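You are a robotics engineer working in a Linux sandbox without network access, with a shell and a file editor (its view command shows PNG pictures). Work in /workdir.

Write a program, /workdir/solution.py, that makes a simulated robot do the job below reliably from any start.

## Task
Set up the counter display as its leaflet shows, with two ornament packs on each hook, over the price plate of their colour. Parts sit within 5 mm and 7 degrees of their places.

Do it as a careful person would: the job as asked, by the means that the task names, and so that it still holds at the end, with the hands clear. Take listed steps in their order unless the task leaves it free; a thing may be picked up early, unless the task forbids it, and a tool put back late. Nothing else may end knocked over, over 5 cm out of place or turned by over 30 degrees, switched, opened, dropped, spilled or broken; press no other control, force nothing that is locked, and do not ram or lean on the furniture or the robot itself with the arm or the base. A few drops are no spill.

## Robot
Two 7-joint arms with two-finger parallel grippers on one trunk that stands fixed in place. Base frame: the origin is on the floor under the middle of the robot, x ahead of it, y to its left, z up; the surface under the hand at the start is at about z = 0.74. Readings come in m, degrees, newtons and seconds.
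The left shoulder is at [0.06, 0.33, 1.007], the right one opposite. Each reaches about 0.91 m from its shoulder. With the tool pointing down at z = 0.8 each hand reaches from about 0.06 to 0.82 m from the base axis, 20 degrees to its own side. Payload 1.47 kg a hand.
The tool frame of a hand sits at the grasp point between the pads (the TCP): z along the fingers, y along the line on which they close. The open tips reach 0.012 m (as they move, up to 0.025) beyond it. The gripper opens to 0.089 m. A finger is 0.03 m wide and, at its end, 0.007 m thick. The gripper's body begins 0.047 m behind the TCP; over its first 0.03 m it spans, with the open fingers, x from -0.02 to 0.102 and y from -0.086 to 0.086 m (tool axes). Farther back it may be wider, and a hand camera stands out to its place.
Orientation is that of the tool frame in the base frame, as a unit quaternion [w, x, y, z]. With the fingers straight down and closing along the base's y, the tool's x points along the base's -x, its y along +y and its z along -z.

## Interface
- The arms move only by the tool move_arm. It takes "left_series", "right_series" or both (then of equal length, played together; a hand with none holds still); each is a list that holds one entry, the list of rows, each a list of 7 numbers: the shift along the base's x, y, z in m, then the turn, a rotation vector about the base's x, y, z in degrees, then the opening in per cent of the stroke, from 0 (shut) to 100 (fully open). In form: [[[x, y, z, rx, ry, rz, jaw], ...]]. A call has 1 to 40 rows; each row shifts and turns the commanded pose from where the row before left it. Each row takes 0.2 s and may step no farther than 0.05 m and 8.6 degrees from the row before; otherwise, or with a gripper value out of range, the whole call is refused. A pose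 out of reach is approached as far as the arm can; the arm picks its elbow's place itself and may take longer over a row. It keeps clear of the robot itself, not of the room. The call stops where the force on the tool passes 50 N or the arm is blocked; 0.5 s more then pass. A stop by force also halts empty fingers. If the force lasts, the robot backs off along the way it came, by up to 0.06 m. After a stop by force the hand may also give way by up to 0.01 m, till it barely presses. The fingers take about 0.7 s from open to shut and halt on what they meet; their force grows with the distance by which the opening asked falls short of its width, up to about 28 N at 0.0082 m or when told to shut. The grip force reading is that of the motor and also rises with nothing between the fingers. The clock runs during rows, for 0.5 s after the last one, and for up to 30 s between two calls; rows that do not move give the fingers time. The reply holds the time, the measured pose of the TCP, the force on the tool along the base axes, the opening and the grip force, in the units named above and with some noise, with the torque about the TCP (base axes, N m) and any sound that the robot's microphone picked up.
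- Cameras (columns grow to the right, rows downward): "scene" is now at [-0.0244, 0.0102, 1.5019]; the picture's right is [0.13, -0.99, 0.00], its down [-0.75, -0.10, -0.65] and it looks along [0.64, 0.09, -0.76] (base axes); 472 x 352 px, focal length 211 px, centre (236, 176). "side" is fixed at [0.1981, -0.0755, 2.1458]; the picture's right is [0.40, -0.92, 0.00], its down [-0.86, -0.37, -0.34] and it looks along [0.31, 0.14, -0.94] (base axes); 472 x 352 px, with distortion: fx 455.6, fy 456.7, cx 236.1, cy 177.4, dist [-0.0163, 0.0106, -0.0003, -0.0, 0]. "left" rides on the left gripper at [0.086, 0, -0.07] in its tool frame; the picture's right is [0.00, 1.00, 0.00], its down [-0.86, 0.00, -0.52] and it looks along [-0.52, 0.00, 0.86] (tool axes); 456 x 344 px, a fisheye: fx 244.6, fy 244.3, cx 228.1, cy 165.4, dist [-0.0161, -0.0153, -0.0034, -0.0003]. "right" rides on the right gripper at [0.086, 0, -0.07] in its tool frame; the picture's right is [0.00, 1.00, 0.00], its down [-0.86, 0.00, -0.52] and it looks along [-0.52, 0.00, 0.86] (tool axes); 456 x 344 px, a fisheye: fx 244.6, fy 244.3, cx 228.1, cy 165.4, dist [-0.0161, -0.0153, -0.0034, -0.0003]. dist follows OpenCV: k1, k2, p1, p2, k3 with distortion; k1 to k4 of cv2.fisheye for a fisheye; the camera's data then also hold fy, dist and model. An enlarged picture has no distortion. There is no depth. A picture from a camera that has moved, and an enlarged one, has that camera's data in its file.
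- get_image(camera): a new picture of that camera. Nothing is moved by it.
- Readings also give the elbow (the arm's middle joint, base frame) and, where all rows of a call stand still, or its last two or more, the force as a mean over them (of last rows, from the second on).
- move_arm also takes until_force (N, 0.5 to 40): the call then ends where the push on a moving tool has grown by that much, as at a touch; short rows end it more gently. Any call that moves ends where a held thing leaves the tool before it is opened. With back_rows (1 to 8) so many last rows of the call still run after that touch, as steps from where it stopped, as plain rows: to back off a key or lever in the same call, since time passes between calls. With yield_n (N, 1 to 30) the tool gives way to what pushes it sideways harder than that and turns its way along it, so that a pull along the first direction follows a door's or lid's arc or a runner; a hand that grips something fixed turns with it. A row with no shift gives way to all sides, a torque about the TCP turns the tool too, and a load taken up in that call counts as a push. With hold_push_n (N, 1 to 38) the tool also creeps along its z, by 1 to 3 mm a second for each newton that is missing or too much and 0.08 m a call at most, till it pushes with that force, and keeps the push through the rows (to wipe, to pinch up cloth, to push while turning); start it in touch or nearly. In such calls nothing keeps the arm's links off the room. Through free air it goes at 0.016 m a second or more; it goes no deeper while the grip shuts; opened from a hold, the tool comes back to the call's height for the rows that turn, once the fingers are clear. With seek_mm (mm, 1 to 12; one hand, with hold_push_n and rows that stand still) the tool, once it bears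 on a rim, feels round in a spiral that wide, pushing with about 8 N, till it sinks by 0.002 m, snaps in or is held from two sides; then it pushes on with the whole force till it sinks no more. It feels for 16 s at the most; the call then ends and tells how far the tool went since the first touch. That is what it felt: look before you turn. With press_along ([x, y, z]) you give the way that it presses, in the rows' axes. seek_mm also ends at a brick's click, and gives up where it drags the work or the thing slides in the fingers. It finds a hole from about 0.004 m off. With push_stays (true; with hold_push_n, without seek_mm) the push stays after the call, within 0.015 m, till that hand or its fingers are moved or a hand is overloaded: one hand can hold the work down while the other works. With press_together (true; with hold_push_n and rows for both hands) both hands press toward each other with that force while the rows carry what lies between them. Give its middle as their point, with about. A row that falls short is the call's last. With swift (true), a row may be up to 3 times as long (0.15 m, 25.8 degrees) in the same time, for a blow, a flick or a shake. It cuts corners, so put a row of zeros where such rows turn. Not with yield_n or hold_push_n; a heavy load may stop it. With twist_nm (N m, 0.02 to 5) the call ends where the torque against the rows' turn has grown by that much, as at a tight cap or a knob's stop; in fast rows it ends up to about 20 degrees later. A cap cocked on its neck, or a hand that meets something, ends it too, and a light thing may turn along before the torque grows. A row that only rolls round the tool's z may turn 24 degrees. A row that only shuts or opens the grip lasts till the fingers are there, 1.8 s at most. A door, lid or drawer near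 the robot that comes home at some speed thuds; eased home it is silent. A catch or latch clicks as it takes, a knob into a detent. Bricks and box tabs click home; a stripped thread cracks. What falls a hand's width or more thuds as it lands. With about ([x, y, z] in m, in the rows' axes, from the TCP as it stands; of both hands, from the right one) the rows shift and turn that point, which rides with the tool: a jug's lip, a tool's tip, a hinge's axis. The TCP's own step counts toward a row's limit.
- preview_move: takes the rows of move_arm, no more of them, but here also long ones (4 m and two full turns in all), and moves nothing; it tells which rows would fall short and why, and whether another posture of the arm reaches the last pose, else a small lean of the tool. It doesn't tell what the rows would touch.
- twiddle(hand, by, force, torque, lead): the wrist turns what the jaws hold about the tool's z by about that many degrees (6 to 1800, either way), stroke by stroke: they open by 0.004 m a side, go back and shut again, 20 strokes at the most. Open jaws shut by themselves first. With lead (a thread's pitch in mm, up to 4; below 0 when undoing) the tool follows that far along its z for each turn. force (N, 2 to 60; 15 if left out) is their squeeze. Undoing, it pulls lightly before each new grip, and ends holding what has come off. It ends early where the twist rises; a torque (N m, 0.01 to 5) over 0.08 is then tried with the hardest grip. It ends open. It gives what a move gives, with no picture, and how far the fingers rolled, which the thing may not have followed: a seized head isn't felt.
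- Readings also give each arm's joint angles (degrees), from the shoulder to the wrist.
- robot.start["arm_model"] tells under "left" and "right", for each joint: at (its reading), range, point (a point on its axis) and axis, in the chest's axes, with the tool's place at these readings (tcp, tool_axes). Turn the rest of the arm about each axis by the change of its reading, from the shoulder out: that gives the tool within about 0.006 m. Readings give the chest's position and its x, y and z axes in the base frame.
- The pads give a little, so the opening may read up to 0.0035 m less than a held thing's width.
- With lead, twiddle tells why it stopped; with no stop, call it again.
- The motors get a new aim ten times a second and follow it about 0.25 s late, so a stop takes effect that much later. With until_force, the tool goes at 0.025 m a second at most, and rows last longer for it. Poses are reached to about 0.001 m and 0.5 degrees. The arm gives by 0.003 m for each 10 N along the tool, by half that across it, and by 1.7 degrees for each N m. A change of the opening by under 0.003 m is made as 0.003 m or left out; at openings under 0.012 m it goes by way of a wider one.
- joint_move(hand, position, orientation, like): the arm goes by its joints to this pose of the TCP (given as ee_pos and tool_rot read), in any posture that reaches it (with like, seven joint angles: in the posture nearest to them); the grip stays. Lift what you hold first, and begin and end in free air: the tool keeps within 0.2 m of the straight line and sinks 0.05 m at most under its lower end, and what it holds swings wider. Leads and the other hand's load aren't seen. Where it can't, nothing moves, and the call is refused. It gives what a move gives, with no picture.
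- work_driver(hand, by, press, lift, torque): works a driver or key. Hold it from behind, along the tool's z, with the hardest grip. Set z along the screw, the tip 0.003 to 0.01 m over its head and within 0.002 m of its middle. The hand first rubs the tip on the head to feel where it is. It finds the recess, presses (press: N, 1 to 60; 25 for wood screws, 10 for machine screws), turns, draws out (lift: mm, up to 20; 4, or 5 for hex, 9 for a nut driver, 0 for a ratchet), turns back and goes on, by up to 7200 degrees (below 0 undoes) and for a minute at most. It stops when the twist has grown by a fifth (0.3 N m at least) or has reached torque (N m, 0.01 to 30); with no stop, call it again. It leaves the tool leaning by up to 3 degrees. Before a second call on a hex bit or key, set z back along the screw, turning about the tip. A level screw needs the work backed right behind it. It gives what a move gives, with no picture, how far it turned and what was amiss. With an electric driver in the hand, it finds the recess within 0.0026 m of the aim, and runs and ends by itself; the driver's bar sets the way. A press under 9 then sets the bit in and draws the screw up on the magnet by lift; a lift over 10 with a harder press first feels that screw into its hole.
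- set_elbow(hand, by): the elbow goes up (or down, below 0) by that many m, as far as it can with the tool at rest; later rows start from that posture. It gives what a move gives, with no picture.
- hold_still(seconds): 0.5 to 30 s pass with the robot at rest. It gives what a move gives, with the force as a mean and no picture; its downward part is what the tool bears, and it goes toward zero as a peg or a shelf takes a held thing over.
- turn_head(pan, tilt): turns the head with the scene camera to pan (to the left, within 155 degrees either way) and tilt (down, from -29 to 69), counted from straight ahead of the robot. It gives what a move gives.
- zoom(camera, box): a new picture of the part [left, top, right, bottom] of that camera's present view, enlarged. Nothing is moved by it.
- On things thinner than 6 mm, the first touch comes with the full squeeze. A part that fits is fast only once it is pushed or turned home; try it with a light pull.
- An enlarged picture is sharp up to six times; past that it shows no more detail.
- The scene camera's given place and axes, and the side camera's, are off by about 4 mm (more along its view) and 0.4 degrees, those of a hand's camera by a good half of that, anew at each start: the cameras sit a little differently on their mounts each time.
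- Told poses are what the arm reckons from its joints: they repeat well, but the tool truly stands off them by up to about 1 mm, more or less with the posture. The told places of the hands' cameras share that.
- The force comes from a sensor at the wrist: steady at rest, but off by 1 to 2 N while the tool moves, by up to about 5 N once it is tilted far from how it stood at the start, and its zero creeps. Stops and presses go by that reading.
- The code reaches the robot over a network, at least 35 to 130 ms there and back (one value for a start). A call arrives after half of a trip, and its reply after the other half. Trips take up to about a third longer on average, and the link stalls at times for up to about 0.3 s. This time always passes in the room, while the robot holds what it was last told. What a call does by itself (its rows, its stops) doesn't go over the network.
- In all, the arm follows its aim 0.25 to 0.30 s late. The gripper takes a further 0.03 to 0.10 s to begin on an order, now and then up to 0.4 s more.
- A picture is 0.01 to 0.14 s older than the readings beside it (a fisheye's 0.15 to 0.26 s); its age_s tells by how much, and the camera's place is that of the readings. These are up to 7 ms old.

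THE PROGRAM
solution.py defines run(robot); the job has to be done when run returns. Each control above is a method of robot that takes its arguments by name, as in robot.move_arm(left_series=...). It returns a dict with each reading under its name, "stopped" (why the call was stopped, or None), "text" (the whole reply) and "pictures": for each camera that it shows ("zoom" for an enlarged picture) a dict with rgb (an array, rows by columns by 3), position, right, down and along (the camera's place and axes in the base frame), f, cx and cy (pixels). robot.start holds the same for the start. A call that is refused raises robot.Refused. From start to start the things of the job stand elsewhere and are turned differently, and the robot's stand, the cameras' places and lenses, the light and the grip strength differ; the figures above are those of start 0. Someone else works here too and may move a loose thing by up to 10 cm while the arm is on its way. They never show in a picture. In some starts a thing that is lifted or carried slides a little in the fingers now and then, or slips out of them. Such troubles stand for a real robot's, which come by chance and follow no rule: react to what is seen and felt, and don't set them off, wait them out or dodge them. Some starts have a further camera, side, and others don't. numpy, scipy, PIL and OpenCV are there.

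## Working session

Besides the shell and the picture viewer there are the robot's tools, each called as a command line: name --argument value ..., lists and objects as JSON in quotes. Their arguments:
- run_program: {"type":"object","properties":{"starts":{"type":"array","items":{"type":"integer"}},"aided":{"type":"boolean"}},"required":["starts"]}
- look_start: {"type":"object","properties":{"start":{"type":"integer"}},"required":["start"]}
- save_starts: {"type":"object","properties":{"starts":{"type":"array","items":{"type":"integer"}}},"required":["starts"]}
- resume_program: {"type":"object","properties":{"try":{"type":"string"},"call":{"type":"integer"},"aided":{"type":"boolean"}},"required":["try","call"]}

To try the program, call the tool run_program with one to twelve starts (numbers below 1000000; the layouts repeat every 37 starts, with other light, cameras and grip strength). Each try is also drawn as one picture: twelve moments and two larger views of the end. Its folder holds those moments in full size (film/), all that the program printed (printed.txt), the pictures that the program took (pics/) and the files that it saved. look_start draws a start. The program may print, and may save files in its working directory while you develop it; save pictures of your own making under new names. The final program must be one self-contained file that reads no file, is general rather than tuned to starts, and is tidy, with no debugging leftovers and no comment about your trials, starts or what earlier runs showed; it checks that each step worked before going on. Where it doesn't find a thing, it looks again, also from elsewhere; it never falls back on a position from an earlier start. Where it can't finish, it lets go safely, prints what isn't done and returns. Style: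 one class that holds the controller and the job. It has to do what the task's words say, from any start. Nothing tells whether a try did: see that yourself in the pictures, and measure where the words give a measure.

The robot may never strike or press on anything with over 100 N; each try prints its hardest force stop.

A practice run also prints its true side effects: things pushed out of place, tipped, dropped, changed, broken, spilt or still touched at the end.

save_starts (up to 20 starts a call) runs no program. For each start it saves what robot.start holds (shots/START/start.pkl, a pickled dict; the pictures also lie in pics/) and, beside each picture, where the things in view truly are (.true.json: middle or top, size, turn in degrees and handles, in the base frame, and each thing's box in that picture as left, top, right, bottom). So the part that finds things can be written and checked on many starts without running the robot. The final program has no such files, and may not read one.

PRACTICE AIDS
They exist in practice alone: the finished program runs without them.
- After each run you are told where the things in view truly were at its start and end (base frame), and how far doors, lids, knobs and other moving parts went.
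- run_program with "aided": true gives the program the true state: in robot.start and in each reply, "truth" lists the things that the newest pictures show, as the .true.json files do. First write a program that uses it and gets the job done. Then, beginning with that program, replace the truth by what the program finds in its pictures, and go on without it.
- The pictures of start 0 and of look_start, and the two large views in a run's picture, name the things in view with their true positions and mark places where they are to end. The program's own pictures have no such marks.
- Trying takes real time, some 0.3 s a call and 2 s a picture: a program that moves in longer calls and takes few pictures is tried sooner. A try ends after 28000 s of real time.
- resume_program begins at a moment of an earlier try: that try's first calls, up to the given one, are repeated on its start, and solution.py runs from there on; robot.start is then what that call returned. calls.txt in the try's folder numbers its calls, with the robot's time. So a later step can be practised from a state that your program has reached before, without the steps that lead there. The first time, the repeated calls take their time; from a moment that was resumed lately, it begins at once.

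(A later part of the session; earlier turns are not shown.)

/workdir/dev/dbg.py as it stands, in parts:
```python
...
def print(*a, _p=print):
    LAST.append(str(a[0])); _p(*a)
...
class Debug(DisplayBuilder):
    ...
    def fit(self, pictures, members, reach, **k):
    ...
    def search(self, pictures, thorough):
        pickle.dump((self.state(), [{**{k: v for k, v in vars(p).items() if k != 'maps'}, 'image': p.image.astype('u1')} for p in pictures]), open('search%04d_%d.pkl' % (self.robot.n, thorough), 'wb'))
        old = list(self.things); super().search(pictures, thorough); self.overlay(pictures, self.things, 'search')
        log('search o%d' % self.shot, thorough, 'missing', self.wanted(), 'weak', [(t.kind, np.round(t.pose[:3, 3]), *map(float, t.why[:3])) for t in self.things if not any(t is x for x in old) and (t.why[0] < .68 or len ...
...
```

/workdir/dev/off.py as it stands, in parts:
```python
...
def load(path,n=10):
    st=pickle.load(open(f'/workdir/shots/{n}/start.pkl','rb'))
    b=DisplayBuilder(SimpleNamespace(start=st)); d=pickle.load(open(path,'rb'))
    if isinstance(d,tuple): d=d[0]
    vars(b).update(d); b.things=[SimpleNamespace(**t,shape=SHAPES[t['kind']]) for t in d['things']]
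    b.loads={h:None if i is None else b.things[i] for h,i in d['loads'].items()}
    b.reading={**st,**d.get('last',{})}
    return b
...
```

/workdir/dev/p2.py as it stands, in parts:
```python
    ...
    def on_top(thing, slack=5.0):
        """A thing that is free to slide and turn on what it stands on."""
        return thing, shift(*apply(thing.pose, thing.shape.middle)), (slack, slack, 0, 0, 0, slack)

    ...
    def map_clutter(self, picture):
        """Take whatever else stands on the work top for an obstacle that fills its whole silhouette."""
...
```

```bash
cd /workdir/dev; sed -n 271,520p p4.py; cat dbg.py; cat mk.py; cat off.py; cat ../sm.sh ../lg.sh ../ov.py
```

```text
            raise Setback(f"the {load.kind} does not show in the hand")
        slide = norm(difference(inverse(load.grip), inverse(load.pose) @ tool))
        if slide > 3.5:
            load.grip = inverse(tool) @ load.pose
        load.pose = tool @ load.grip
        return slide

    def let_go(self, hand):
        self.go(hand, self.tool(hand))
        load, self.loads[hand] = self.loads[hand], None
        self.grip(hand, max(14, load.width + 2 * PLACE_SLACK))
        self.go(hand, self.aims[hand] @ shift(z=-STANDOFF), step=6, until_force=8)

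    def stand(self, hand, target):
        """Stand a load on the work top."""
        load = self.loads[hand]
        self.bring(hand, target, 20 * UP)
        self.find_in_hand(hand, self.watch(hand, [edges_of(load)]))
        tool = target @ inverse(load.grip)
        self.go(hand, shift(z=10) @ tool, step=4, until_force=5)
        self.glide(hand, [shift(z=-3) @ tool], step=1.5, until_force=2.5)
        self.let_go(hand)
        load.pose = target
        self.look_at(hand, load)

    # ------------------------------------------------------------- assembling

    @staticmethod
    def play_of(thing):
        """A thing of the display with the freedom that it has in its place."""
        pivot, play = PLAY[thing.kind]
        return thing, thing.pose @ shift(z=pivot), play

    @staticmethod
    def joins(load, bearers):
        """Where a load will meet what bears it: for each joint, the edges of both that are nearest."""
        groups, (spots, radius) = (edges_of(load), edges_of(*bearers)), JOINS[load.kind]
        distances = [[norm(group[:, :3] - spot) for group in groups] for spot in apply(load.pose, spots)]
        return [[group[far < far.min() + radius] for group, far in zip(groups, pair)] for pair in distances]

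    def built(self):
        """The base and the parts of the display, each set square in its place."""
        parts = [self.holder(*place) for place in PLACES if self.holder(*place)]
        for part in parts:
            part.pose = self.due(part)
        return self.all("base") + parts

    def due(self, thing):
        """The pose that a part of the display should have."""
        return min(self.variants(thing.kind, self.seat(thing.kind, thing.place)[0]),
                   key=lambda pose: norm(difference(pose, thing.pose)))

    def measure(self, hand, bearers, cameras):
        """Measure a load against what is to bear it."""
        load, parts = self.loads[hand], self.built()
        parts = bearers + [part for part in parts[:4] if not any(part is bearer for bearer in bearers)]
        pictures = [self.photograph(camera, np.vstack(join)[:, :3], 10)
                    for join, camera in product(self.joins(load, bearers), cameras)]
        pictures += [self.photograph(camera, extent_of(load, *bearers), 25) for camera in cameras]
        members = [self.in_hand(hand), *map(self.play_of, parts)]
        shares = self.fit([picture for picture in pictures if picture], members, 6, play=1.0)
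        if shares[:1 + len(bearers)].min() < 0.5:
            raise Setback(f"the {load.kind} and its place do not show as they should")
        load.grip = inverse(self.tool(hand)) @ load.pose

    def aim(self, plan, key, offset=(0, 0, 0), dither=np.eye(4)):
        """The pose of the tool that has its load at an offset from its place."""
        kind = plan.thing.kind
        target = self.variants(kind, self.seat(kind, key)[0])[plan.variant]
        return shift(*offset) @ target @ dither @ inverse(plan.thing.grip)

    def insert(self, plan, key):
        """Feel for the mouth of a seat, round where it was seen, and push the load home; tells whether it went."""
        hand, kind, home = plan.hand, plan.thing.kind, self.aim(plan, key)[2, 3]
        depth = DEPTHS[kind]
        for attempt in range(6):
            x, y, yaw = self.chance.normal(0, FUMBLE[kind]) * bool(attempt)
            tool = self.aim(plan, key, dither=shift(x, y) @ turn("z", yaw))
            self.go(hand, shift(z=depth + 3) @ tool, step=3, until_force=5)
            self.aims[hand] = self.tool(hand)
            heights = [*np.arange(depth + 2.4, max(ENTERED[kind], depth - 7), -0.6), -1.5]
            self.glide(hand, shift(z=np.array(heights)) @ tool, step=1.5, until_force=1.5)
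            if 1 < self.tool(hand)[2, 3] - home < ENTERED[kind]:
                self.glide(hand, [shift(z=-2) @ tool], step=1.0, until_force=7)
            short = self.tool(hand)[2, 3] - home
            if short < 2:
                return True
            give_up = short < ENTERED[kind] or attempt == 5
            self.go(hand, shift(z=depth - short + (2 * HOVER if give_up else 4.5)) @ self.tool(hand), step=4)
            if give_up:
                return False

    def thread(self, plan, key, cameras):
        """Lead a pack along the rod of its hook; tells whether it went, which it has not if the rod has turned it."""
        hand, stations = plan.hand, [self.aim(plan, key, offset) for offset in self.seat("pack", key)[1]]
        self.aims[hand], threaded = self.tool(hand), False
        try:
            threaded = (not self.glide(hand, stations[:-1], step=3, until_force=2)
                        and self.find_in_hand(hand, cameras) < 6)
        finally:
            if not threaded:
                passed = norm((self.tool(hand) - stations[0])[:3, 3])
                self.go(hand, *[pose for pose in stations[::-1] if norm((pose - stations[0])[:3, 3]) <= passed], step=3)
        if threaded:
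            self.glide(hand, stations[-1:], step=1, until_force=1.5)
        return threaded

    def install(self, plan, key):
        """Try to bring the part that a hand holds into its place, and see that it sits there."""
        hand, thing = plan.hand, plan.thing
        _, path, bearers = self.seat(thing.kind, key)
        self.bring(hand, plan.target, path[0] + 6 * unit(path[0] - path[1]))
        cameras = self.watch(hand, [group for join in self.joins(thing, bearers) for group in join])
        if self.find_in_hand(hand, cameras) > 6:
            return
        self.go(hand, self.aim(plan, key, self.seat(thing.kind, key)[1][0]), step=4, until_force=3)
        self.note(self.robot.hold_still(seconds=0.5))
        self.measure(hand, bearers, cameras)
        if norm(difference(self.tool(hand), self.aim(plan, key, self.seat(thing.kind, key)[1][0]))) > 7:
            return
        if self.thread(plan, key, cameras) if thing.kind == "pack" else self.insert(plan, key):
            thing.place = key
            self.let_go(hand)
            pictures = [self.photograph(camera, extent_of(thing), 20) for camera in cameras]
            if not self.check_built([picture for picture in pictures if picture], [thing, *bearers]):
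                raise Setback(f"the {thing.kind} has not stayed in its place")
            if thing.kind != "pack" and (np.array(self.misfit(thing)) > (4, 7)).any():
                thing.place = None
                raise Setback(f"the {thing.kind} sits askew")

    def misfit(self, thing):
        """How far a part is from its place: the distance of its middle, and the angle."""
        middle = shift(*thing.shape.middle)
        error = difference(self.due(thing) @ middle, thing.pose @ middle)
        return norm(error[:3]), norm(error[3:])

    def check_built(self, pictures, parts):
        """Reopen the places whose parts, among some, no longer show there; tells whether there are none."""
        shares = self.fit(pictures, [self.play_of(part) for part in parts], 6, play=1.0)
        gone = [part for part, share in zip(parts, shares) if part.place is not None and share < 0.35 and part.seen > 0.3]
        self.forget(*gone)
        return not gone

    def inspect(self):
        """Look the whole display over; tells whether all its parts are there."""
        parts = self.built()
        hand = "left" if parts[0].pose[1, 3] > 0 else "right"
        self.park(OTHER[hand])
        seeing = self.observe(hand, [edges_of(part) for part in parts[1:]], distances=(300, 370))
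        pictures = [self.photograph(hand, extent_of(*parts), 20)] if seeing else []
        self.park(hand)
        return self.check_built([*pictures, self.photograph("scene", extent_of(*parts), 20)], parts)

    # --------------------------------------------------------------------- job

    def fill(self, kind, key):
        """Take the next step towards filling a place of the display."""
        held = [load for load in self.loads.values() if load]
        if held and not any(held[0] is part for part in self.loose(kind, key)):
            return self.set_down(held[0])
        takings = [self.takings(part) for part in held or self.loose(kind, key)]
        if not takings:
            raise Setback(f"no {kind} is found")
        pose, path, _ = self.seat(kind, key)
        plan = min((self.plan(option, pose, path) for option in takings), key=lambda option: option.cost)
        if plan.cost > (20 if held else 9):
            stopover = self.plan_stopover(min(takings, key=lambda option: option.costs.min()), pose, path)
            if stopover.cost < plan.cost:
                return self.move_aside(stopover)
        if np.isinf(plan.cost):
            raise Setback(f"there is no way to bring the {kind} to its place")
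        if not held:
            self.pick(plan)
        if self.loads[plan.hand]:
            self.install(plan, key)

    def move_aside(self, plan):
        if not self.loads[plan.hand]:
            self.pick(plan)
        if self.loads[plan.hand]:
            self.stand(plan.hand, plan.target)

    def set_down(self, load):
        """Stand a load on any free spot of the work top."""
        for pose in self.free_poses(load):
            plan = self.plan(self.takings(load), pose, np.outer((15, 0), UP))
            if np.isfinite(plan.cost):
                return self.move_aside(plan)
        raise Setback(f"there is no free spot for the {load.kind}")

    def open_places(self):
        return [place for place in PLACES if not self.holder(*place)]

    def step(self):
        """Do the next thing that the job needs; tells whether the job is done."""
        if not self.open_places():
            return self.inspect()
        plan = None if any(self.loads.values()) else self.plan_ahead()
        if plan:
            self.move_aside(plan)
        else:
            self.fill(*self.open_places()[0])
        return False

    def withdraw(self):
        for load in self.loads.values():
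            if load:
                self.set_down(load)
        for hand in SIDES:
            self.park(hand)

    def persist(self, action):
        """Try an action a few times; tells whether it worked."""
        for _ in range(3):
            try:
                action()
                return True
            except Setback as setback:
                print(f"Setback: {setback}.")
        return False

    def run(self):
        if not self.persist(self.get_bearings):
            return print("Not done: nothing is set up, as the work place could not be made out.")
        steps, upset, done = Counter(), False, False
        while not done and max(steps.values(), default=0) < TRIES:
            steps[len(self.open_places())] += 1 + upset
            try:
                if upset:
                    self.take_stock()
                upset, done = False, self.step()
            except Setback as setback:
                print(f"Setback: {setback}.")
                upset = True
        if not self.persist(self.withdraw):
            print("Not done: the hands could not be taken clear.")
        for kind, key in self.open_places():
            print(f"Not done: the {kind} for place {key}.")
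        print("The display is set up." if done else "The display is not finished.")


def run(robot):
    DisplayBuilder(robot).run()


import pickle, time, traceback
np.set_printoptions(suppress=True, precision=2, linewidth=200)
LOG = []
def log(*a):
    LOG.append(' '.join(str(x) for x in a))
    open('log.txt', 'w').write('\n'.join(LOG) + '\n')
def yaw_(T): return np.degrees(np.arctan2(T[1, 0], T[0, 0]))
LAST = []
def print(*a, _p=print):
    LAST.append(str(a[0])); _p(*a)
class Spy:
    def __init__(s, r): s.r = r; s.start = r.start; s.Refused = r.Refused; s.n = 0; s.pics = 0; s.times = {}
    def __getattr__(s, name):
        def f(**k):
            t = time.time()
            try: rep = getattr(s.r, name)(**k)
            except s.r.Refused as e:
                s.n += 1; log('  REFUSED', name, str(e)[:150]); raise
            s.times.setdefault(name, []).append(time.time() - t)
            s.n += 1; s.pics += name in ('zoom', 'get_image')
            return rep
        return f
class Debug(DisplayBuilder):
    shot = 0
    def overlay(self, pics, things, tag):
        ims = []
        for p in pics:
            im = cv2.resize(p.image[:, :, ::-1].clip(0, 255).astype('u1'), None, fx=1, fy=1)
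            told = p.pose; p.pose = getattr(p, 'fitted', told) if tag != 'search' else told
            for th in things:
                for u in self.outline(p, th.shape, th.pose, self.screens(p, [th]))[1]:
                    cv2.circle(im, tuple(((u - .5) * 16).astype(int)), 8, (255, 0, 255), -1, cv2.LINE_AA, 4)
            ims.append(im); p.pose = told
        if ims:
            h = max(i.shape[0] for i in ims); self.shot += 1
            cv2.imwrite('o%03d_%s.jpg' % (self.shot, tag), np.hstack([np.pad(i, ((0, h - i.shape[0]), (0, 0), (0, 0))) for i in ims]))
    def fit(self, pictures, members, reach, **k):
        before = [m[0].pose for m in members]
        r = super().fit(pictures, members, reach, **k)
        if not self.quiet:
            self.overlay(pictures, [m[0] for m in members], members[0][0].kind)
            if self.all_fit and len(members) > 3: log('  shares', ' '.join('%s %.2f/%.2f' % (m[0].kind[:2], s, m[0].seen) for m, s in zip(members, r)))
            members = members[:1] if len(members) > 6 else members[:3]
            log('  fit o%d' % self.shot, ' ; '.join('%s %.2f/%.2f %s' % (m[0].kind, s, m[0].seen, np.round(difference(np.eye(4), inverse(b) @ m[0].pose), 1)) for m, s, b in zip(members, r, before)), 'wob', np.round([norm(p.fitted[:3, 3] - p.pose[:3, 3]) for p in pictures], 1))
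            if k.get('mounts'): log('  mounts', [(c, difference(np.eye(4), self.mounts[c])) for c in k['mounts']])
        return r
    quiet = False
    def find(self, *a, **k):
        q, self.quiet = self.quiet, True
        try: return super().find(*a, **k)
        finally: self.quiet = q
    def check_loose(self, pictures, things):
        q, self.quiet = self.quiet, True
        try: r = super().check_loose(pictures, things)
        finally: self.quiet = q
        gone = [t for t in things if not any(t is x for x in self.things)]
        if gone: self.overlay(pictures, things, 'search'); log('  gone o%d' % self.shot, [(t.kind, round(t.seen, 2)) for t in gone])
        return r
    def search(self, pictures, thorough):
        pickle.dump((self.state(), [{**{k: v for k, v in vars(p).items() if k != 'maps'}, 'image': p.image.astype('u1')} for p in pictures]), open('search%04d_%d.pkl' % (self.robot.n, thorough), 'wb'))
        old = list(self.things); super().search(pictures, thorough); self.overlay(pictures, self.things, 'search')
        log('search o%d' % self.shot, thorough, 'missing', self.wanted(), 'weak', [(t.kind, np.round(t.pose[:3, 3]), *map(float, t.why[:3])) for t in self.things if not any(t is x for x in old) and (t.why[0] < .68 or len(old) > 5)])
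    def check_built(self, pictures, parts):
        self.all_fit = True
        r = super().check_built(pictures, parts); self.all_fit = False
        log('  misfit', [(t.kind[:2], *np.round(self.misfit(t), 1).tolist()) for t in (parts if len(parts) > 3 else parts[:1]) if t.place is not None and any(t is x for x in self.things)], r)
        return r
    all_fit = False
    def inspect(self):
        pickle.dump(self.state(), open('state%04d.pkl' % self.robot.n, 'wb'))
        log('== #%d t%.0f inspect' % (self.robot.n, self.reading['time_s'])); return super().inspect()
    def find_in_hand(self, *a):
        r = super().find_in_hand(*a)
        if r > 3.5: log('  SLIDE %.1f' % r)
        return r
    def take_stock(self):
        log('** #%d SETBACK' % self.robot.n, LAST[-1]); pickle.dump(self.state(), open('upset%04d.pkl' % self.robot.n, 'wb'))
        self.upsets = getattr(self, 'upsets', 0) + 1
        if self.upsets > 3: raise KeyboardInterrupt
        return super().take_stock()
    def move_aside(self, plan):
        log(' aside', plan.thing.kind, np.round(plan.target[:2, 3])); return super().move_aside(plan)
    def glide(self, hand, poses, **k):
        n = self.robot.n
        r = super().glide(hand, poses, **k)
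        if r and not VERBOSE: log('   #%d stop%s %.1f' % (self.robot.n, k.get('until_force', ''), norm(difference(poses[-1], self.tool(hand))[:3])), '' if 'force on the tool' in r else r[:80])
        if VERBOSE: log('   #%d glide' % self.robot.n, hand[0], 'err', difference(poses[-1], self.tool(hand)), 'F', self.reading[hand + '_contact_force'], str(r)[:60] if r else '')
        return r
    def grip(self, hand, opening):
        super().grip(hand, opening)
        if VERBOSE or opening in (0, 41, 15): log('   #%d grip' % self.robot.n, hand[0], opening, self.opening(hand), self.reading[hand + '_gripper_force'])
    def swing(self, hand, joints):
        super().swing(hand, joints)
        if abs(self.joints(hand) - joints)[[1, 3, 5]].max() > 12: log('   swing off', hand[0], np.round(joints), np.round(self.joints(hand)))
    def state(self):
        d = {k: v for k, v in vars(self).items() if k not in ('robot', 'reading', 'grip_tables', 'lenses', 'debug')}
        d['last'] = {k: v for k, v in self.reading.items() if k != 'pictures'}
        d['things'] = [{k: v for k, v in vars(t).items() if k != 'shape'} for t in self.things]
        d['loads'] = {h: next((i for i, t in enumerate(self.things) if t is l), None) for h, l in self.loads.items()}
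        return d
    def restore(self, d):
        vars(self).update(d)
        self.things = [SimpleNamespace(**t, shape=SHAPES[t['kind']]) for t in d['things']]
        self.loads = {h: None if i is None else self.things[i] for h, i in d['loads'].items()}
    def fill(self, kind, key):
        pickle.dump(self.state(), open('state%04d.pkl' % self.robot.n, 'wb'))
        log('== #%d t%.0f cpu%.0f real%.0f' % (self.robot.n, self.reading['time_s'], time.process_time(), time.time() - T0), kind, key)
        if STOP and (kind, key) == STOP: raise KeyboardInterrupt
        return super().fill(kind, key)
    def pick(self, plan):
        T = plan.thing.pose @ plan.frame
        log(' pick', plan.hand, plan.thing.kind, np.round(plan.thing.pose[:3, 3]), 'w', plan.width, 'tilt %.0f cost %.1f' % (np.degrees(np.arccos(-T[2, 2])), plan.cost), 'tcp', np.round(plan.frame[:3, 3]))
        return super().pick(plan)
    def get_bearings(self):
        if RESUME:
            import base64, zlib
            self.restore(pickle.loads(zlib.decompress(base64.b64decode(RESUME)))); self.robot.n = RESUME_AT + 3
        else: super().get_bearings()
def run(robot):
    global T0
    T0 = time.time(); spy = Spy(robot)
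    if RESUME:
        spy.start = {**robot.start, 'pictures': {c: robot.get_image(camera=c)['pictures'][c] for c in ('scene', 'left', 'right')}}
        if 'arm_model' not in spy.start: spy.start['arm_model'] = ARM_MODEL
    b = Debug(spy)
    try: b.run()
    except KeyboardInterrupt: pass
    except Exception: tb = [l.strip() for l in traceback.format_exc().splitlines() if '~' not in l and '^' not in l]; log('EXC', ' | '.join(tb[-5:])); print(tb[-1])
    log('END #%d pics %d t%.0f cpu%.0f real%.0f' % (spy.n, spy.pics, b.reading['time_s'], time.process_time(), time.time() - T0))
    log({k: (len(v), round(sum(v))) for k, v in spy.times.items()})
    for t in b.things: log('  ', t.kind, t.colour, t.place, np.round(apply(t.pose, t.shape.middle), 1), round(yaw_(t.pose), 1))
    print(LOG[-len(b.things) - 2])
import sys,zlib,base64
a=dict(x.split('=',1) for x in sys.argv[1:] if '=' in x)
s=''.join(open(f'/workdir/dev/p{i}.py').read() for i in(1,2,3,4))
if 'final' not in sys.argv:
    s+=open('/workdir/dev/dbg.py').read()
    r=a.get('resume')
    s+='VERBOSE=%s\nSTOP=%s\nRESUME=%r\nRESUME_AT=%s\n'%(a.get('v','0'),a.get('stop','None'),r and base64.b64encode(zlib.compress(open(r,'rb').read())),r and int(r[-8:-4]))
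    if r: s+='ARM_MODEL=%r\n'%__import__('pickle').load(open('/workdir/dev/arm_model.pkl','rb'))
    if 'extra' in a: s+=open(a['extra']).read()
open('/workdir/solution.py','w').write(s); compile(s,'s','exec'); print(len(s.splitlines()),'lines')
import pickle,os,time,sys
os.environ['OMP_NUM_THREADS']='1'
exec(''.join(open(f'/workdir/dev/p{i}.py').read() for i in(1,2,3,4)))
np.set_printoptions(suppress=True, precision=2, linewidth=200)
def load(path,n=10):
    st=pickle.load(open(f'/workdir/shots/{n}/start.pkl','rb'))
    b=DisplayBuilder(SimpleNamespace(start=st)); d=pickle.load(open(path,'rb'))
    if isinstance(d,tuple): d=d[0]
    vars(b).update(d); b.things=[SimpleNamespace(**t,shape=SHAPES[t['kind']]) for t in d['things']]
    b.loads={h:None if i is None else b.things[i] for h,i in d['loads'].items()}
    b.reading={**st,**d.get('last',{})}
    return b
def setq(b,hand,q):
    T=b.links(hand,np.array(q,float))[3]; b.reading[hand+'_joint angles']=list(q); b.reading[hand+'_ee_pos']=T[:3,3]/1000
    b.reading[hand+'_tool_rot']=np.roll(Rotation.from_matrix(T[:3,:3]).as_quat(),1)
#!/bin/bash
/workdir/lg.sh "$1" "${2:-.}" 300 | grep -v "fit o\|mounts\| grip " | sed 's/array(//g; s/np.float64//g; s/ cpu[0-9]* real[0-9]*//; s/ tcp.*//; s/ misfit \[(.[a-z]*., / mis/; s/))\]$//' | cut -c1-200 | awk '/^(==|##|\*\*|END|EXC)/{printf "\n%s", $0; next} {printf " |%s", $0}'; echo
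#!/bin/bash
# lg.sh run_glob [from-regex] 
for d in /workdir/runs/$1; do echo "## $d"; sed -n "/${2:-.}/,\$p" $d/log.txt | sed '/^{/,$d' | sed 's/stopped in row.*/STOP/; s/  */ /g; s/-0\. /0 /g; s/-0\.\]/0]/g; s/\. / /g; s/\[ /[/g; s/ \]/]/g' | cut -c1-${3:-220}; done
import cv2,numpy as np,sys,glob
d=glob.glob(f'/workdir/runs/{int(sys.argv[1].split("_")[0]):03d}_*{sys.argv[1].split("_")[1] if "_" in sys.argv[1] else ""}')[0]; k=float(sys.argv[2]); ims=[]
for n in sys.argv[3:]:
    im=cv2.imread(glob.glob(f'{d}/o{int(n):03d}_*')[0]); im=cv2.resize(im,None,fx=k,fy=k,interpolation=cv2.INTER_AREA if k<1 else cv2.INTER_CUBIC); cv2.putText(im,n,(3,18),0,.6,(0,0,255),2); ims.append(im)
W=max(1370,max(i.shape[1] for i in ims)); rows=[[]]
for i in ims:
    if sum(x.shape[1] for x in rows[-1])+i.shape[1]>W: rows.append([])
    rows[-1].append(i)
rows=[np.hstack([np.pad(i,((0,max(x.shape[0] for x in r)-i.shape[0]),(0,0),(0,0))) for i in r]) for r in rows]; W=max(r.shape[1] for r in rows)
cv2.imwrite('/workdir/v/a.png',np.vstack([np.pad(r,((0,0),(0,W-r.shape[1]),(0,0))) for r in rows]))
```

```bash
cd /workdir; ls runs/019_start48 | head -30; cat runs/019_start48/printed.txt | tail -5; tail -3 runs/019_start48/calls.txt | cut -c1-200; free -m; ./sm.sh 019_start58 | cut -c1-1500
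```

```text
calls.txt
film
film.png
log.txt
o001_base.jpg
o002_base.jpg
o003_leaflet.jpg
o004_search.jpg
pics
printed.txt
search0080_0.pkl
solution.py
78 77.7 s zoom
79 79.3 s joint_move
80 81.0 s joint_move
               total        used        free      shared  buff/cache   available
Mem:            3984         335        3233          13         643        3649
Swap:              0           0           0

## /workdir/runs/019_start58 |search o4 False missing [] weak []
== #79 t81 upright -1 | pick left upright [731 289 745.] w 20 tilt 15 cost 2.2
** #91 SETBACK Setback: the upright slipped out of the left hand. | misfit [] True |search o8 False missing [('upright', 'pale', 1)] weak [] |search o9 True missing [] weak [('upright', [652., 9., 752.]), 0.92, 0.98, 0.78)]
== #105 t140 upright -1 | pick left upright [652 9 752.] w 20 tilt 15 cost 1.8 | mis0.9, 0.4)] True
== #135 t203 upright 1 | pick left upright [733 219 745.] w 20 tilt 15 cost 2.5 | #162 stop1.5 34.6  | #165 stop1.5 32.3  | #168 stop1.5 3.5  | mis0.5, 0.3)] True
== #174 t271 bar 0 | pick right bar [666 -207 740.] w 6 tilt 0 cost 3.0 | #206 stop1.5 1.9  | mis0.4, 0.9)] True
== #211 t335 hook blue | pick left hook [633 357 740.] w 12.5 tilt 0 cost 3.5 | #239 stop1.5 18.7  | #242 stop1.5 2.5  | mis0.9, 1.8)] True
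== #247 t396 hook red | pick left hook [499 274 740.] w 12.5 tilt 0 cost 3.4 | SLIDE 4.0 | #277 stop1.5 18.6  | #280 stop1.5 10.6  | #281 stop7 10.5 
== #282 t457 hook red | #293 stop1.5 12.2  | #294 stop7 12.1 
== #295 t472 hook red | #306 stop1.5 11.0  | #307 stop7 10.4 
== #308 t487 hook red | #319 stop1.5 18.9  | #322 stop1.5 10.8  | #323 stop7 5.7 
== #324 t508 hook red
** #333 SETBACK Setback: the hook and its place do not show as they should. | shares ba 0.90/0.59 up 0.82/0.51 up 0.90/0.51 ba 0.29/0.58 ho 0.42/0.58 | mis0.4, 0.9), ('up', 0.5, 0.4)] False |search o38 False missing [] weak [('hook', [708., -146., 740.]), 0.63, 0.41, 0.29), ('bar', [963., -26., 740.]), 0.68, 1.0, 0.41)]
== #352 t536 bar 0 | aside hook [475 200.] | SLIDE 4.4 | #363 stop2.5 2.9 
== #368 t591 bar 0
** #368 SETBACK Setback: there is no way to bring the bar to its place. | misfit [] True |search o42 False missing [] weak []
== #385 t614 bar 0
** #385 SETBACK Setback: there is no way to bring the bar to its place.
END #385 pics 157 t614
```

```bash
cd /workdir/dev; cat > t1.py <<'E'
exec(open('off.py').read())
import resource
def rss(t): print(t, resource.getrusage(resource.RUSAGE_SELF).ru_maxrss//1024,'MB', round(time.process_time()))
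rss('import')
d,pics=pickle.load(open('/workdir/runs/019_start48/search0080_0.pkl','rb'))
b=load('/workdir/runs/019_start48/search0080_0.pkl')
pics=[SimpleNamespace(**{**p,'image':p['image'].astype(np.float32),'maps':{}}) for p in pics]
print([p.image.shape for p in pics]); rss('pics')
b.search(pics,False); rss('search')
for p in pics: print({k:(getattr(v,'nbytes',0)//2**20) for k,v in p.maps.items()})
b.fit(pics,[b.on_top(t) for t in b.things[1:]],3,mounts=tuple(b.mounts)); rss('fit')
b.map_clutter(pics[0]); rss('clutter')
E
python3 t1.py
```

```text
import 92 MB 0
[(951, 1350, 3), (860, 1350, 3), (860, 1350, 3), (860, 1350, 3), (860, 1350, 3)]
pics 184 MB 2
search 560 MB 21
{'colours': 14, 0.7071067811865476: 19, 1: 39, 'noise': 0}
{1: 35, 'noise': 0, 'colours': 13}
{1: 35, 'noise': 0, 'colours': 13}
{'colours': 13, 1: 35, 'noise': 0}
{1: 35, 'noise': 0, 'colours': 13}
fit 560 MB 24
clutter 608 MB 24
```

```bash
cd /workdir; python3 ov.py 19_58 0.75 28 34; python3 -c "
import cv2;print(cv2.imread('v/a.png').shape)"; grep -h "fit o.* hook.*; bar" runs/019_start*/log.txt | sed 's/  */ /g; s/-0\. /0 /g; s/\. / /g; s/; base.*wob/wob/' | cut -c1-150
```

```text
(684, 1368, 3)
 fit o20 hook 0.90/1.77 [-0.4 0.2 0.1 -0.4 -0.6 0.2] ; bar 0.84/1.23 [-0.1 0.2 -0.3 0.8 0 -0.1] wob [1.4 2.4 1.4 1.1]
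 fit o21 hook 0.80/1.26 [ 0.2 0.3 0 0.8 -0.2 -0.1] ; bar 0.77/0.58 [ 0 1 -0.2 0.3 0 0 ] wob [1.9 3 ]
 fit o24 hook 0.84/1.99 [ 1.5 -0.1 0.8 0.2 -1.6 -0.1] ; bar 0.84/1.06 [ 0.3 0.5 -0.3 1 0 0 ] wob [2.4 2.3 0.9 1.1]
 fit o25 hook 0.79/1.24 [ 0.1 0.2 -0.8 1.3 0.9 -0.5] ; bar 0.88/0.56 [ 0.5 0.5 -0.1 -0.2 0 0.1] wob [1.5 2.1]
 fit o28 hook 0.81/1.84 [ 0.6 -0.6 1 -0.2 0.4 0 ] ; bar 0.88/0.99 [ 0.6 0.6 -0.1 1.3 0 -0.2] wob [1.1 0.2 1.4 0.2]
 fit o29 hook 0.85/1.07 [ 0.1 0.5 -0.7 0.6 -0.2 0.1] ; bar 0.89/0.53 [-0.7 1 0 0.8 0 0.1] wob [1.4 2.7]
 fit o29 hook 0.89/2.10 [-1.5 -0.9 0.3 -0.3 -1.8 0.4] ; bar 0.88/1.30 [-0.2 -0.8 -0.4 -0.3 0 -0.1] wob [0.6 2.4 0.7 0.8]
 fit o30 hook 0.80/1.28 [ 0.1 0.6 -0.3 1.4 1 -0.4] ; bar 0.83/0.60 [-0.3 -0.6 -0.1 -0.4 0 -0.1] wob [2.2 1.4]
 fit o33 hook 0.88/1.46 [-0.8 -0.1 0.4 0.1 0.6 0.6] ; bar 0.94/1.23 [0 -1.5 -0.2 -2.5 0 -0.3] wob [1 1 1 0.5]
 fit o34 hook 0.88/1.25 [0 -0.3 -0.7 -0.5 0.5 -0.2] ; bar 0.91/0.53 [-0.3 -0.5 -0.1 -0.4 0 -0.2] wob [2.5 1.2]
 fit o37 hook 0.86/1.98 [-0.1 -0.4 0.6 0.2 -0.7 0 ] ; bar 0.85/1.02 [ 0.5 0 -0.3 -0.3 -0.1 0.2] wob [1.3 1 1.1 1 ]
 fit o38 hook 0.87/1.25 [-0.3 -0.1 0 2 0.4 -0.5] ; bar 0.81/0.55 [ 0 -0.2 -0.1 -0.5 0 -0.3] wob [1 1.4]
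 fit o20 hook 0.81/1.89 [ 0.6 0.1 0.1 -0.7 0.5 -0.2] ; bar 0.86/1.59 [-1.2 -0.2 -0.4 0.2 0 0 ] wob [1 2.9 1.4 1 ]
 fit o21 hook 0.86/1.19 [-1.5 0.2 -0.5 0.8 0.5 -0.6] ; bar 0.89/0.49 [-0.5 0.2 -0.1 0.4 0 0 ] wob [1.1 2.4]
 fit o27 hook 0.86/1.92 [ 0.6 1.9 0.5 -0.1 0.1 -1.3] ; bar 0.88/1.58 [-1.4 -0.5 -0.1 0.8 0.1 -0.3] wob [1.6 2.9 1.4 2 ]
 fit o28 hook 0.86/1.19 [-0.9 -0.9 -0.5 0.4 -0.1 -0.6] ; bar 0.89/0.61 [-0.6 -0.6 -0.2 0.2 0 0 ] wob [3.1 3.1]
 fit o34 hook 0.84/1.92 [ 0.3 0.4 0.5 -0.1 0.7 0.5] ; bar 0.86/1.05 [-1.4 0.1 -0.5 1.4 0 -0.1] wob [1.2 0.8 1.4 0.6]
 fit o35 hook 0.80/1.25 [ 0.1 -0.1 -0.9 0.7 0.1 0 ] ; bar 0.89/0.46 [ 0.1 0.5 -0.1 0.5 0 0 ] wob [2.8 2.9]
 fit o20 hook 0.89/1.72 [-0.4 0.1 0.3 -0.5 0.3 0.2] ; bar 0.84/1.45 [ 0.3 -0.4 -0.2 -1.4 0.1 -0.1] wob [1.4 1.8 0.5 1.3]
 fit o21 hook 0.86/1.28 [-0.3 0.7 -0.7 1.2 -0.1 -0.2] ; bar 0.96/0.47 [ 0.2 -0.9 -0.1 -0.9 0 0.1] wob [1.4 1.9]
 fit o24 hook 0.88/1.83 [0 0 0 -0.7 -0.9 0.3] ; bar 0.88/1.27 [ 0.5 -0.8 -0.6 -2.3 0 0 ] wob [1.1 1.6 1 1 ]
 fit o25 hook 0.86/1.25 [-0.6 -0.4 -2.1 -0.5 0.2 -0.1] ; bar 0.87/0.66 [-0.1 -0.7 0.1 -0.3 0 0.1] wob [0.2 1.7]
 fit o28 hook 0.85/1.81 [ 0.9 -0.6 1.5 0 0.4 -0.1] ; bar 0.89/1.09 [-0.4 -0.7 -0.4 -2.4 0 0 ] wob [0.3 0.8 1 0.9]
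 fit o29 hook 0.85/1.34 [-1.1 0.7 -0.7 0.3 -0.3 -0.8] ; bar 0.89/0.59 [ 0.3 -0.9 -0.1 0.1 0 -0.1] wob [0.8 2.7]
 fit o20 hook 0.79/1.66 [-0.7 0.2 0.1 -0.2 -1 0.3] ; bar 0.84/1.12 [-0.3 -0.5 -0.3 -0.9 0 -0.1] wob [0.8 1.7 1.2 1.1]
 fit o21 hook 0.80/1.26 [ 0.3 0.4 0.4 0.6 0 -0.2] ; bar 0.82/0.54 [ 0.5 -0.2 -0.1 0 0 0.2] wob [1.1 2.6]
 fit o24 hook 0.78/2.10 [-1.2 0.1 1.2 -0.3 -0.1 -0.1] ; bar 0.88/1.42 [-0.2 -0.4 -0.4 -1.8 0.1 0 ] wob [0.7 1.3 1 1.3]
 fit o25 hook 0.82/1.26 [ 0.3 1 0 0.3 -1.2 0 ] ; bar 0.85/0.60 [ 0 -0.7 -0.1 0.4 0 -0.1] wob [0.8 1.6]
 fit o28 hook 0.86/1.58 [-1.2 0 0.8 -0.9 -0.6 -0.1] ; bar 0.88/1.06 [-0.3 1 -0.6 2.2 0 0.2] wob [1.6 2.1 1.6 1.5]
 fit o29 hook 0.95/1.10 [ 1.3 0.4 -0.8 3.4 -0.8 -0.1] ; bar 0.85/0.33 [ 0.1 0.6 -0.1 -0.6 0 0 ] wob [2.2 3.4]
 fit o24 hook 0.82/1.61 [ 1.1 -0.2 0.2 0 -0.6 0.5] ; bar 0.86/1.46 [-1.5 -0.8 -0.6 -2.8 0 0.2] wob [0.8 3.1 1.2 3.2]
 fit o25 hook 0.62/1.19 [-0.2 -1.6 -0.2 0.9 -1.6 -0.4] ; bar 0.90/0.57 [-0.6 -1.4 0 -0.4 0 -0.1] wob [1.6 2.3]
 fit o28 hook 0.83/1.23 [0 0.2 1 0.4 -0.2 0.3] ; bar 0.88/1.39 [-1 -1.8 -0.6 -3.9 0 0.2] wob [0.7 1.8 0.7 3.1]
 fit o30 hook 0.86/1.22 [-0.2 0.1 0.4 0.2 -0.1 0.1] ; bar 0.86/1.20 [-1 -1.4 -0.5 -4.2 0 0.1] wob [0.8 1.6 0.8 3.2]
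 fit o32 hook 0.85/1.22 [-0.2 0.1 -0.1 0 -0.2 0.1] ; bar 0.87/1.24 [-1.1 -1.9 -0.6 -4 0 0.1] wob [0.8 3.3 0.8 3.3]
 fit o34 hook 0.87/1.20 [0 0.3 0.2 -0.7 0.3 -0.4] ; bar 0.85/1.22 [-0.9 -2.2 -0.7 -3.8 0 0 ] wob [0.9 1.8 0.5 3.1]
 fit o36 hook 0.72/1.16 [-1.3 0.4 1.5 0 -0.5 -0.2] ; bar 0.44/1.43 [ 1.9 -3 -1 -1.9 0 -0.2] wob [1.3 2.7 1.3 3.6]
 fit o20 hook 0.85/1.49 [ 0.4 1.1 -0.1 -0.3 0.3 -0.4] ; bar 0.89/1.29 [-0.6 -0.8 0 -3 0 0 ] wob [0.4 0.7 1 0.9]
 fit o21 hook 0.79/1.24 [ 0.6 -1.2 -3.2 -0.7 0.5 -0.2] ; bar 0.89/0.49 [ 0.4 -0.5 0.2 -0.8 0 -0.2] wob [0.8 1.2]
 fit o24 hook 0.85/2.19 [ 0.1 -2.2 -0.1 -0.6 -0.2 -0.3] ; bar 0.81/1.28 [-0.4 -1 -0.4 -2.5 0 0 ] wob [1.1 2.1 0.7 2.1]
 fit o26 hook 0.88/2.08 [ 0 0.2 0.2 -0.2 0.3 0.1] ; bar 0.84/1.23 [-0.5 -1 -0.4 -2.6 0 0.2] wob [1.2 1.7 0.7 2 ]
 fit o28 hook 0.80/2.00 [ 0.4 -1.2 1 0.8 0.3 -0.1] ; bar 0.59/1.49 [ 0 -1.1 -0.3 -1.3 0 0 ] wob [6.8 1.8 0.5 1.8]
 fit o33 hook 0.69/2.22 [-1.1 -1.4 -3.9 -0.7 0.3 -0.2] ; bar 0.57/1.57 [-0.1 0.2 2.4 -1.3 0.1 1.2] wob [6.3 3.8 1 1.3]
 fit o35 hook 0.85/2.13 [ 1.9 0.5 3.7 0.5 0 -0.1] ; bar 0.81/1.64 [ 1.4 0.3 -0.4 0.1 0 0 ] wob [0.6 0.8 0.5 1.8]
 fit o37 hook 0.85/2.10 [ 0.2 0.1 0.4 -0.1 0.2 0.1] ; bar 0.82/1.59 [ 0.6 0 -0.4 -0.1 0 0 ] wob [1.4 0.9 0.4 1.7]
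 fit o38 hook 0.88/1.20 [-0.6 1.7 -0.9 0.9 0 0.3] ; bar 0.82/0.69 [ 0 0.3 -0.1 -0.4 0 0 ] wob [1.1 2.5]
 fit o44 hook 0.88/2.01 [-0.2 0.3 0.1 -0.5 -0.6 0.2] ; bar 0.85/1.34 [ 0.6 0.3 -0.3 -1 0.1 0 ] wob [1.8 1.1 0.4 1.1]
 fit o45 hook 0.81/1.19 [ 0.9 -0.2 -0.1 0.6 -0.1 0.1] ; bar 0.82/0.45 [-1.1 -0.3 -0.1 -0.4 0 0 ] wob [2.1 2.2]
```

View /workdir/v/a.png

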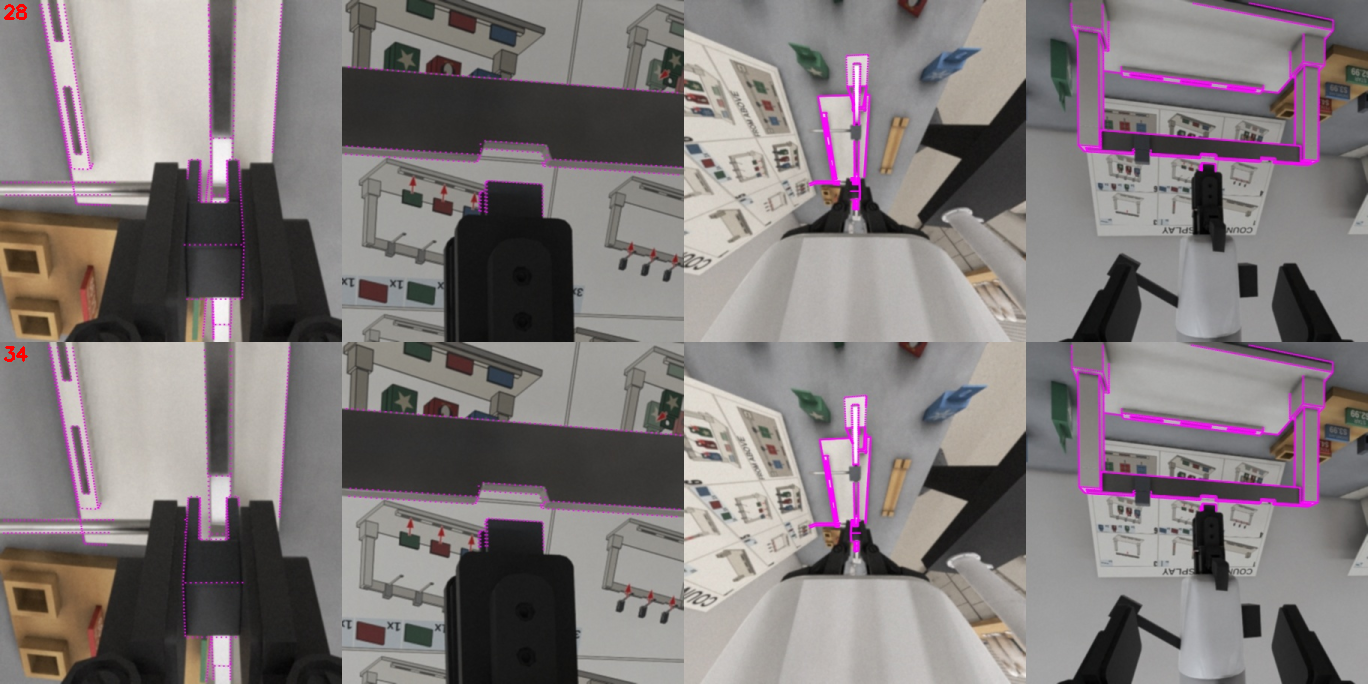

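```bash
cd /workdir; ./lg.sh 019_start61 "hook red" 170 | sed '/plate blue/,$d' | sed 's/; base.*wob/wob/' | head -70; for s in 37 38 42 51 56 61; do ./sm.sh 019_start$s | grep "plate\|upright\|bar" | sed 's/pick [a-z]* [a-z]* \[[^]]*\]//; s/ | #[0-9]* stop/ /g' | cut -c1-170; done
```

```text
## /workdir/runs/019_start61
== #223 t359 cpu83 real698 hook red
 pick left hook [487 96 740.] w 16.0 tilt 30 cost 6.2 tcp [0 -13 48.]
 fit o22 hook 0.82/0.72 [-0.7 1.7 0 0 0 1.4] wob [1.]
 #232 grip l 0 16.0 27.1
 fit o23 hook 0.84/1.12 [0 -1.4 -1.2 -0.6 0.3 0.2] wob [1.1 1.5]
 fit o24 hook 0.85/2.19 [0.1 -2.2 -0.1 -0.6 -0.2 -0.3] ; bar 0.81/1.28 [-0.4 -1 -0.4 -2.5 0 0] wob [1.1 2.1 0.7 2.1]
 #251 stop1.5 5.6 
== #253 t412 cpu86 real781 hook red
 fit o25 hook 0.90/1.11 [0.1 1 -1.4 0.1 0.2 0.5] wob [1.8 1.4]
 fit o26 hook 0.88/2.08 [0 0.2 0.2 -0.2 0.3 0.1] ; bar 0.84/1.23 [-0.5 -1 -0.4 -2.6 0 0.2] wob [1.2 1.7 0.7 2]
 #264 stop1.5 6.0 
== #266 t429 cpu88 real814 hook red
 fit o27 hook 0.88/1.11 [0.1 0.2 -0.8 0.2 0.3 0.2] wob [1 1.3]
 fit o28 hook 0.80/2.00 [0.4 -1.2 1 0.8 0.3 -0.1] ; bar 0.59/1.49 [0 -1.1 -0.3 -1.3 0 0] wob [6.8 1.8 0.5 1.8]
 #277 stop1.5 14.6 
 #280 stop1.5 14.8 
 #283 stop1.5 18.8 
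 #286 stop1.5 14.6 
 #289 stop1.5 14.7 
 #292 stop1.5 24.8 
== #293 t471 cpu89 real897 hook red
 aside hook [525 150.]
 fit o29 hook 0.79/1.10 [0 0.6 -1.5 -0.2 0 -0.2] wob [1.2 0.7]
 #308 stop2.5 4.4 
 fit o30 hook 0.78/0.59 [0.5 1.7 0 0 0 -0.1] wob [1.2]
== #313 t502 cpu96 real950 hook red
 pick left hook [524 150 740.] w 16.0 tilt 30 cost 6.1 tcp [0 -13 48.]
 fit o31 hook 0.65/0.63 [0.4 2.9 0 0 0 -0.1] wob [1.3]
 #324 grip l 0 16.0 27.2
 fit o32 hook 0.86/1.15 [0.3 0 -1.1 -0.1 0 -0.3] wob [1.5 1.4]
 fit o33 hook 0.69/2.22 [-1.1 -1.4 -3.9 -0.7 0.3 -0.2] ; bar 0.57/1.57 [-0.1 0.2 2.4 -1.3 0.1 1.2] wob [6.3 3.8 1 1.3]
 #342 stop1.5 6.8 
== #344 t557 cpu99 real1028 hook red
 fit o34 hook 0.87/1.14 [0.8 0.9 2.2 0.7 -0.6 0.1] wob [2.1 1.3]
 fit o35 hook 0.85/2.13 [1.9 0.5 3.7 0.5 0 -0.1] ; bar 0.81/1.64 [1.4 0.3 -0.4 0.1 0 0] wob [0.6 0.8 0.5 1.8]
== #353 t561 cpu101 real1041 hook red
 fit o36 hook 0.84/1.13 [0 0.3 -0.7 0 0 0.2] wob [1 1.1]
 fit o37 hook 0.85/2.10 [0.2 0.1 0.4 -0.1 0.2 0.1] ; bar 0.82/1.59 [0.6 0 -0.4 -0.1 0 0] wob [1.4 0.9 0.4 1.7]
 #364 stop1.5 2.9 
 fit o38 hook 0.88/1.20 [-0.6 1.7 -0.9 0.9 0 0.3] ; bar 0.82/0.69 [0 0.3 -0.1 -0.4 0 0] wob [1.1 2.5]
 misfit [('ho', 0.6, 1.2)] True
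== #370 t583 cpu106 real1085 hook green
 aside hook [525 150.]
 pick left hook [716 374 740.] w 12.5 tilt 0 cost 8.3 tcp [0 0 33.]
 fit o39 hook 0.69/0.66 [-1 -0.4 0 0 0 0] wob [0.6]
 #380 grip l 0 12.8 27.3
 fit o40 hook 0.82/1.08 [-0.3 -0.4 -1.7 0 0 -0.3] wob [2 2.]
 #391 stop2.5 3.1 
 fit o41 hook 0.68/0.66 [-1.9 0 0 0 0 -0.6] wob [1.1]
== #396 t643 cpu114 real1168 hook green
 pick right hook [526 151 740.] w 16.0 tilt 15 cost 5.6 tcp [0 -6 50.]
 fit o42 hook 0.71/0.55 [0.1 -1.2 0 0 0 0.7] wob [0.8]
 #406 grip r 0 16.0 26.8
 fit o43 hook 0.85/1.10 [0.1 -0.3 -1 -0.1 -0.1 0.1] wob [1.7 1.4]
 fit o44 hook 0.88/2.01 [-0.2 0.3 0.1 -0.5 -0.6 0.2] ; bar 0.85/1.34 [0.6 0.3 -0.3 -1 0.1 0] wob [1.8 1.1 0.4 1.1]
 #426 stop1.5 2.4 
 fit o45 hook 0.81/1.19 [0.9 -0.2 -0.1 0.6 -0.1 0.1] ; bar 0.82/0.45 [-1.1 -0.3 -0.1 -0.4 0 0] wob [2.1 2.2]
 misfit [('ho', 1.1, 0.6)] True
== #81 t86 upright -1 |  w 20 tilt 0 cost 1.8 1.5 34.3  1.5 29.7  | mis0.6, 0.4)] True
== #115 t168 upright 1 |  w 20 tilt 30 cost 2.2 1.5 32.4  1.5 28.6  | mis0.3, 0.2)] True
== #153 t237 bar 0 |  w 6 tilt 15 cost 2.4 1.5 1.4  | mis0.8, 1.9)] True
== #287 t470 plate blue |  w 4 tilt 15 cost 3.4 1.5 1.5  | mis0.3, 0.5)] True
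== #320 t526 plate red |  w 4 tilt 15 cost 6.3 1.5 1.3  | mis0.9, 0.5)] True
== #355 t589 plate green |  w 46 tilt 30 cost 5.2 1.5 1.4  | mis0.7, 0.4)] True
== #130 t193 upright -1 |  w 20 tilt 15 cost 1.8 1.5 1.6  | mis0.3, 0.2)] True
== #166 t256 upright 1 |  w 20 tilt 30 cost 2.6 1.5 21.4  | mis0.8, 0.2)] True
== #201 t316 bar 0 |  w 6 tilt 45 cost 4.3 1.5 0.8  | mis1.2, 2.1)] True
== #367 t576 plate blue |  w 4 tilt 15 cost 3.0 1.5 1.5  | mis0.9, 0.4)] True
== #399 t628 plate red |  w 4 tilt 15 cost 6.9 1.5 8.2  1.5 1.3  | mis0.5, 0.9)] True
== #435 t687 plate green |  w 46 tilt 30 cost 7.0 1.5 1.1  | mis0.9, 0.7)] True
== #77 t80 upright -1 |  w 20 tilt 15 cost 2.0 1.5 33.1  1.5 33.1  1.5 34.6  1.5 33.5  1.5 29.0  | mis0.4, 0.2)] True
== #121 t176 upright 1 |  w 20 tilt 30 cost 2.7 1.5 34.1  | mis1.0, 0.5)] True
== #158 t236 bar 0 |  w 6 tilt 15 cost 2.7 1.5 20.2  1.5 20.8  1.5 19.2  1.5 20.5  1.5 20.2  1.5 2.2  | mis1.8, 2.5)] True
== #366 t569 plate blue |  w 4 tilt 15 cost 2.9 1.5 9.2  1.5 8.3  1.5 1.1  | mis0.5, 0.8)] True
== #405 t638 plate red |  w 4 tilt 15 cost 6.3 1.5 7.8  1.5 8.1  1.5 0.9  | mis0.9, 0.4)] True
== #445 t705 plate green |  w 4 tilt 15 cost 3.4 1.5 8.9  1.5 9.2  1.5 1.0  | mis1.5, 1.6)] True
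== #80 t80 upright -1 |  w 20 tilt 15 cost 1.9 1.5 29.5  | mis0.5, 0.1)] True
== #112 t160 upright 1 |  w 20 tilt 15 cost 1.9 1.5 1.9  | mis0.6, 0.3)] True
== #143 t211 bar 0 |  w 6 tilt 15 cost 4.1 1.5 20.4  1.5 1.0  | mis0.9, 1.7)] True
== #294 t464 plate blue |  w 4 tilt 15 cost 3.2 | SLIDE 4.5 1.5 8.7  1.5 9.6  1.5 8.4  1.5 9.4  1.5 8.4  1.5 1.6  | mis0.5, 1.5)] True
== #343 t545 plate red |  w 4 tilt 15 cost 6.7 | SLIDE 5.0 1.5 0.9  | mis0.9, 0.4)] True
== #377 t604 plate green |  w 4 tilt 15 cost 3.0 1.5 1.4  | mis0.7, 1.2)] True
== #78 t74 upright -1 |  w 20 tilt 15 cost 1.9 1.5 34.6  1.5 1.5  | mis0.3, 0.3)] True
== #110 t151 upright 1 |  w 20 tilt 15 cost 1.8 1.5 1.9  | mis0.7, 0.3)] True
== #141 t202 bar 0 |  w 6 tilt 0 cost 2.2 1.5 1.2  | mis0.6, 1.7)] True
== #279 t422 plate blue |  w 4 tilt 30 cost 4.6 1.5 1.0  | mis1.0, 1.2)] True
== #317 t484 plate red | aside plate [475 125.] |  w 4 tilt 15 cost 8.3 2.5 3.4 
== #347 t538 plate red |  w 4 tilt 15 cost 6.0 | REFUSED joint_move it found no way there; nothing moved | mis0.9, 0.6)] True
== #388 t611 plate green |  w 4 tilt 15 cost 3.0 | mis0.9, 0.7)] True
== #80 t87 upright -1 |  w 20 tilt 15 cost 1.9 1.5 4.3  | mis0.6, 0.4)] True
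== #113 t167 upright 1 |  w 20 tilt 60 cost 5.4 | mis1.4, 0.1)] True
== #149 t229 bar 0 |  w 6 tilt 60 cost 6.2 1.5 1.3  | mis0.7, 0.7)] True
== #431 t704 plate blue |  w 4 tilt 30 cost 3.1 1.5 8.8  1.5 8.6  1.5 9.1  | mis0.7, 1.0)] True
== #474 t774 plate red |  w 46 tilt 30 cost 7.0 1.5 8.7  1.5 8.9  1.5 9.0  1.5 8.6  1.5 7.9  1.5 9.1 
== #519 t841 plate red 1.5 1.0  | mis0.9, 0.8)] True
== #535 t857 plate green |  w 4 tilt 30 cost 3.6 1.5 1.6  | mis0.7, 0.2)] True
```

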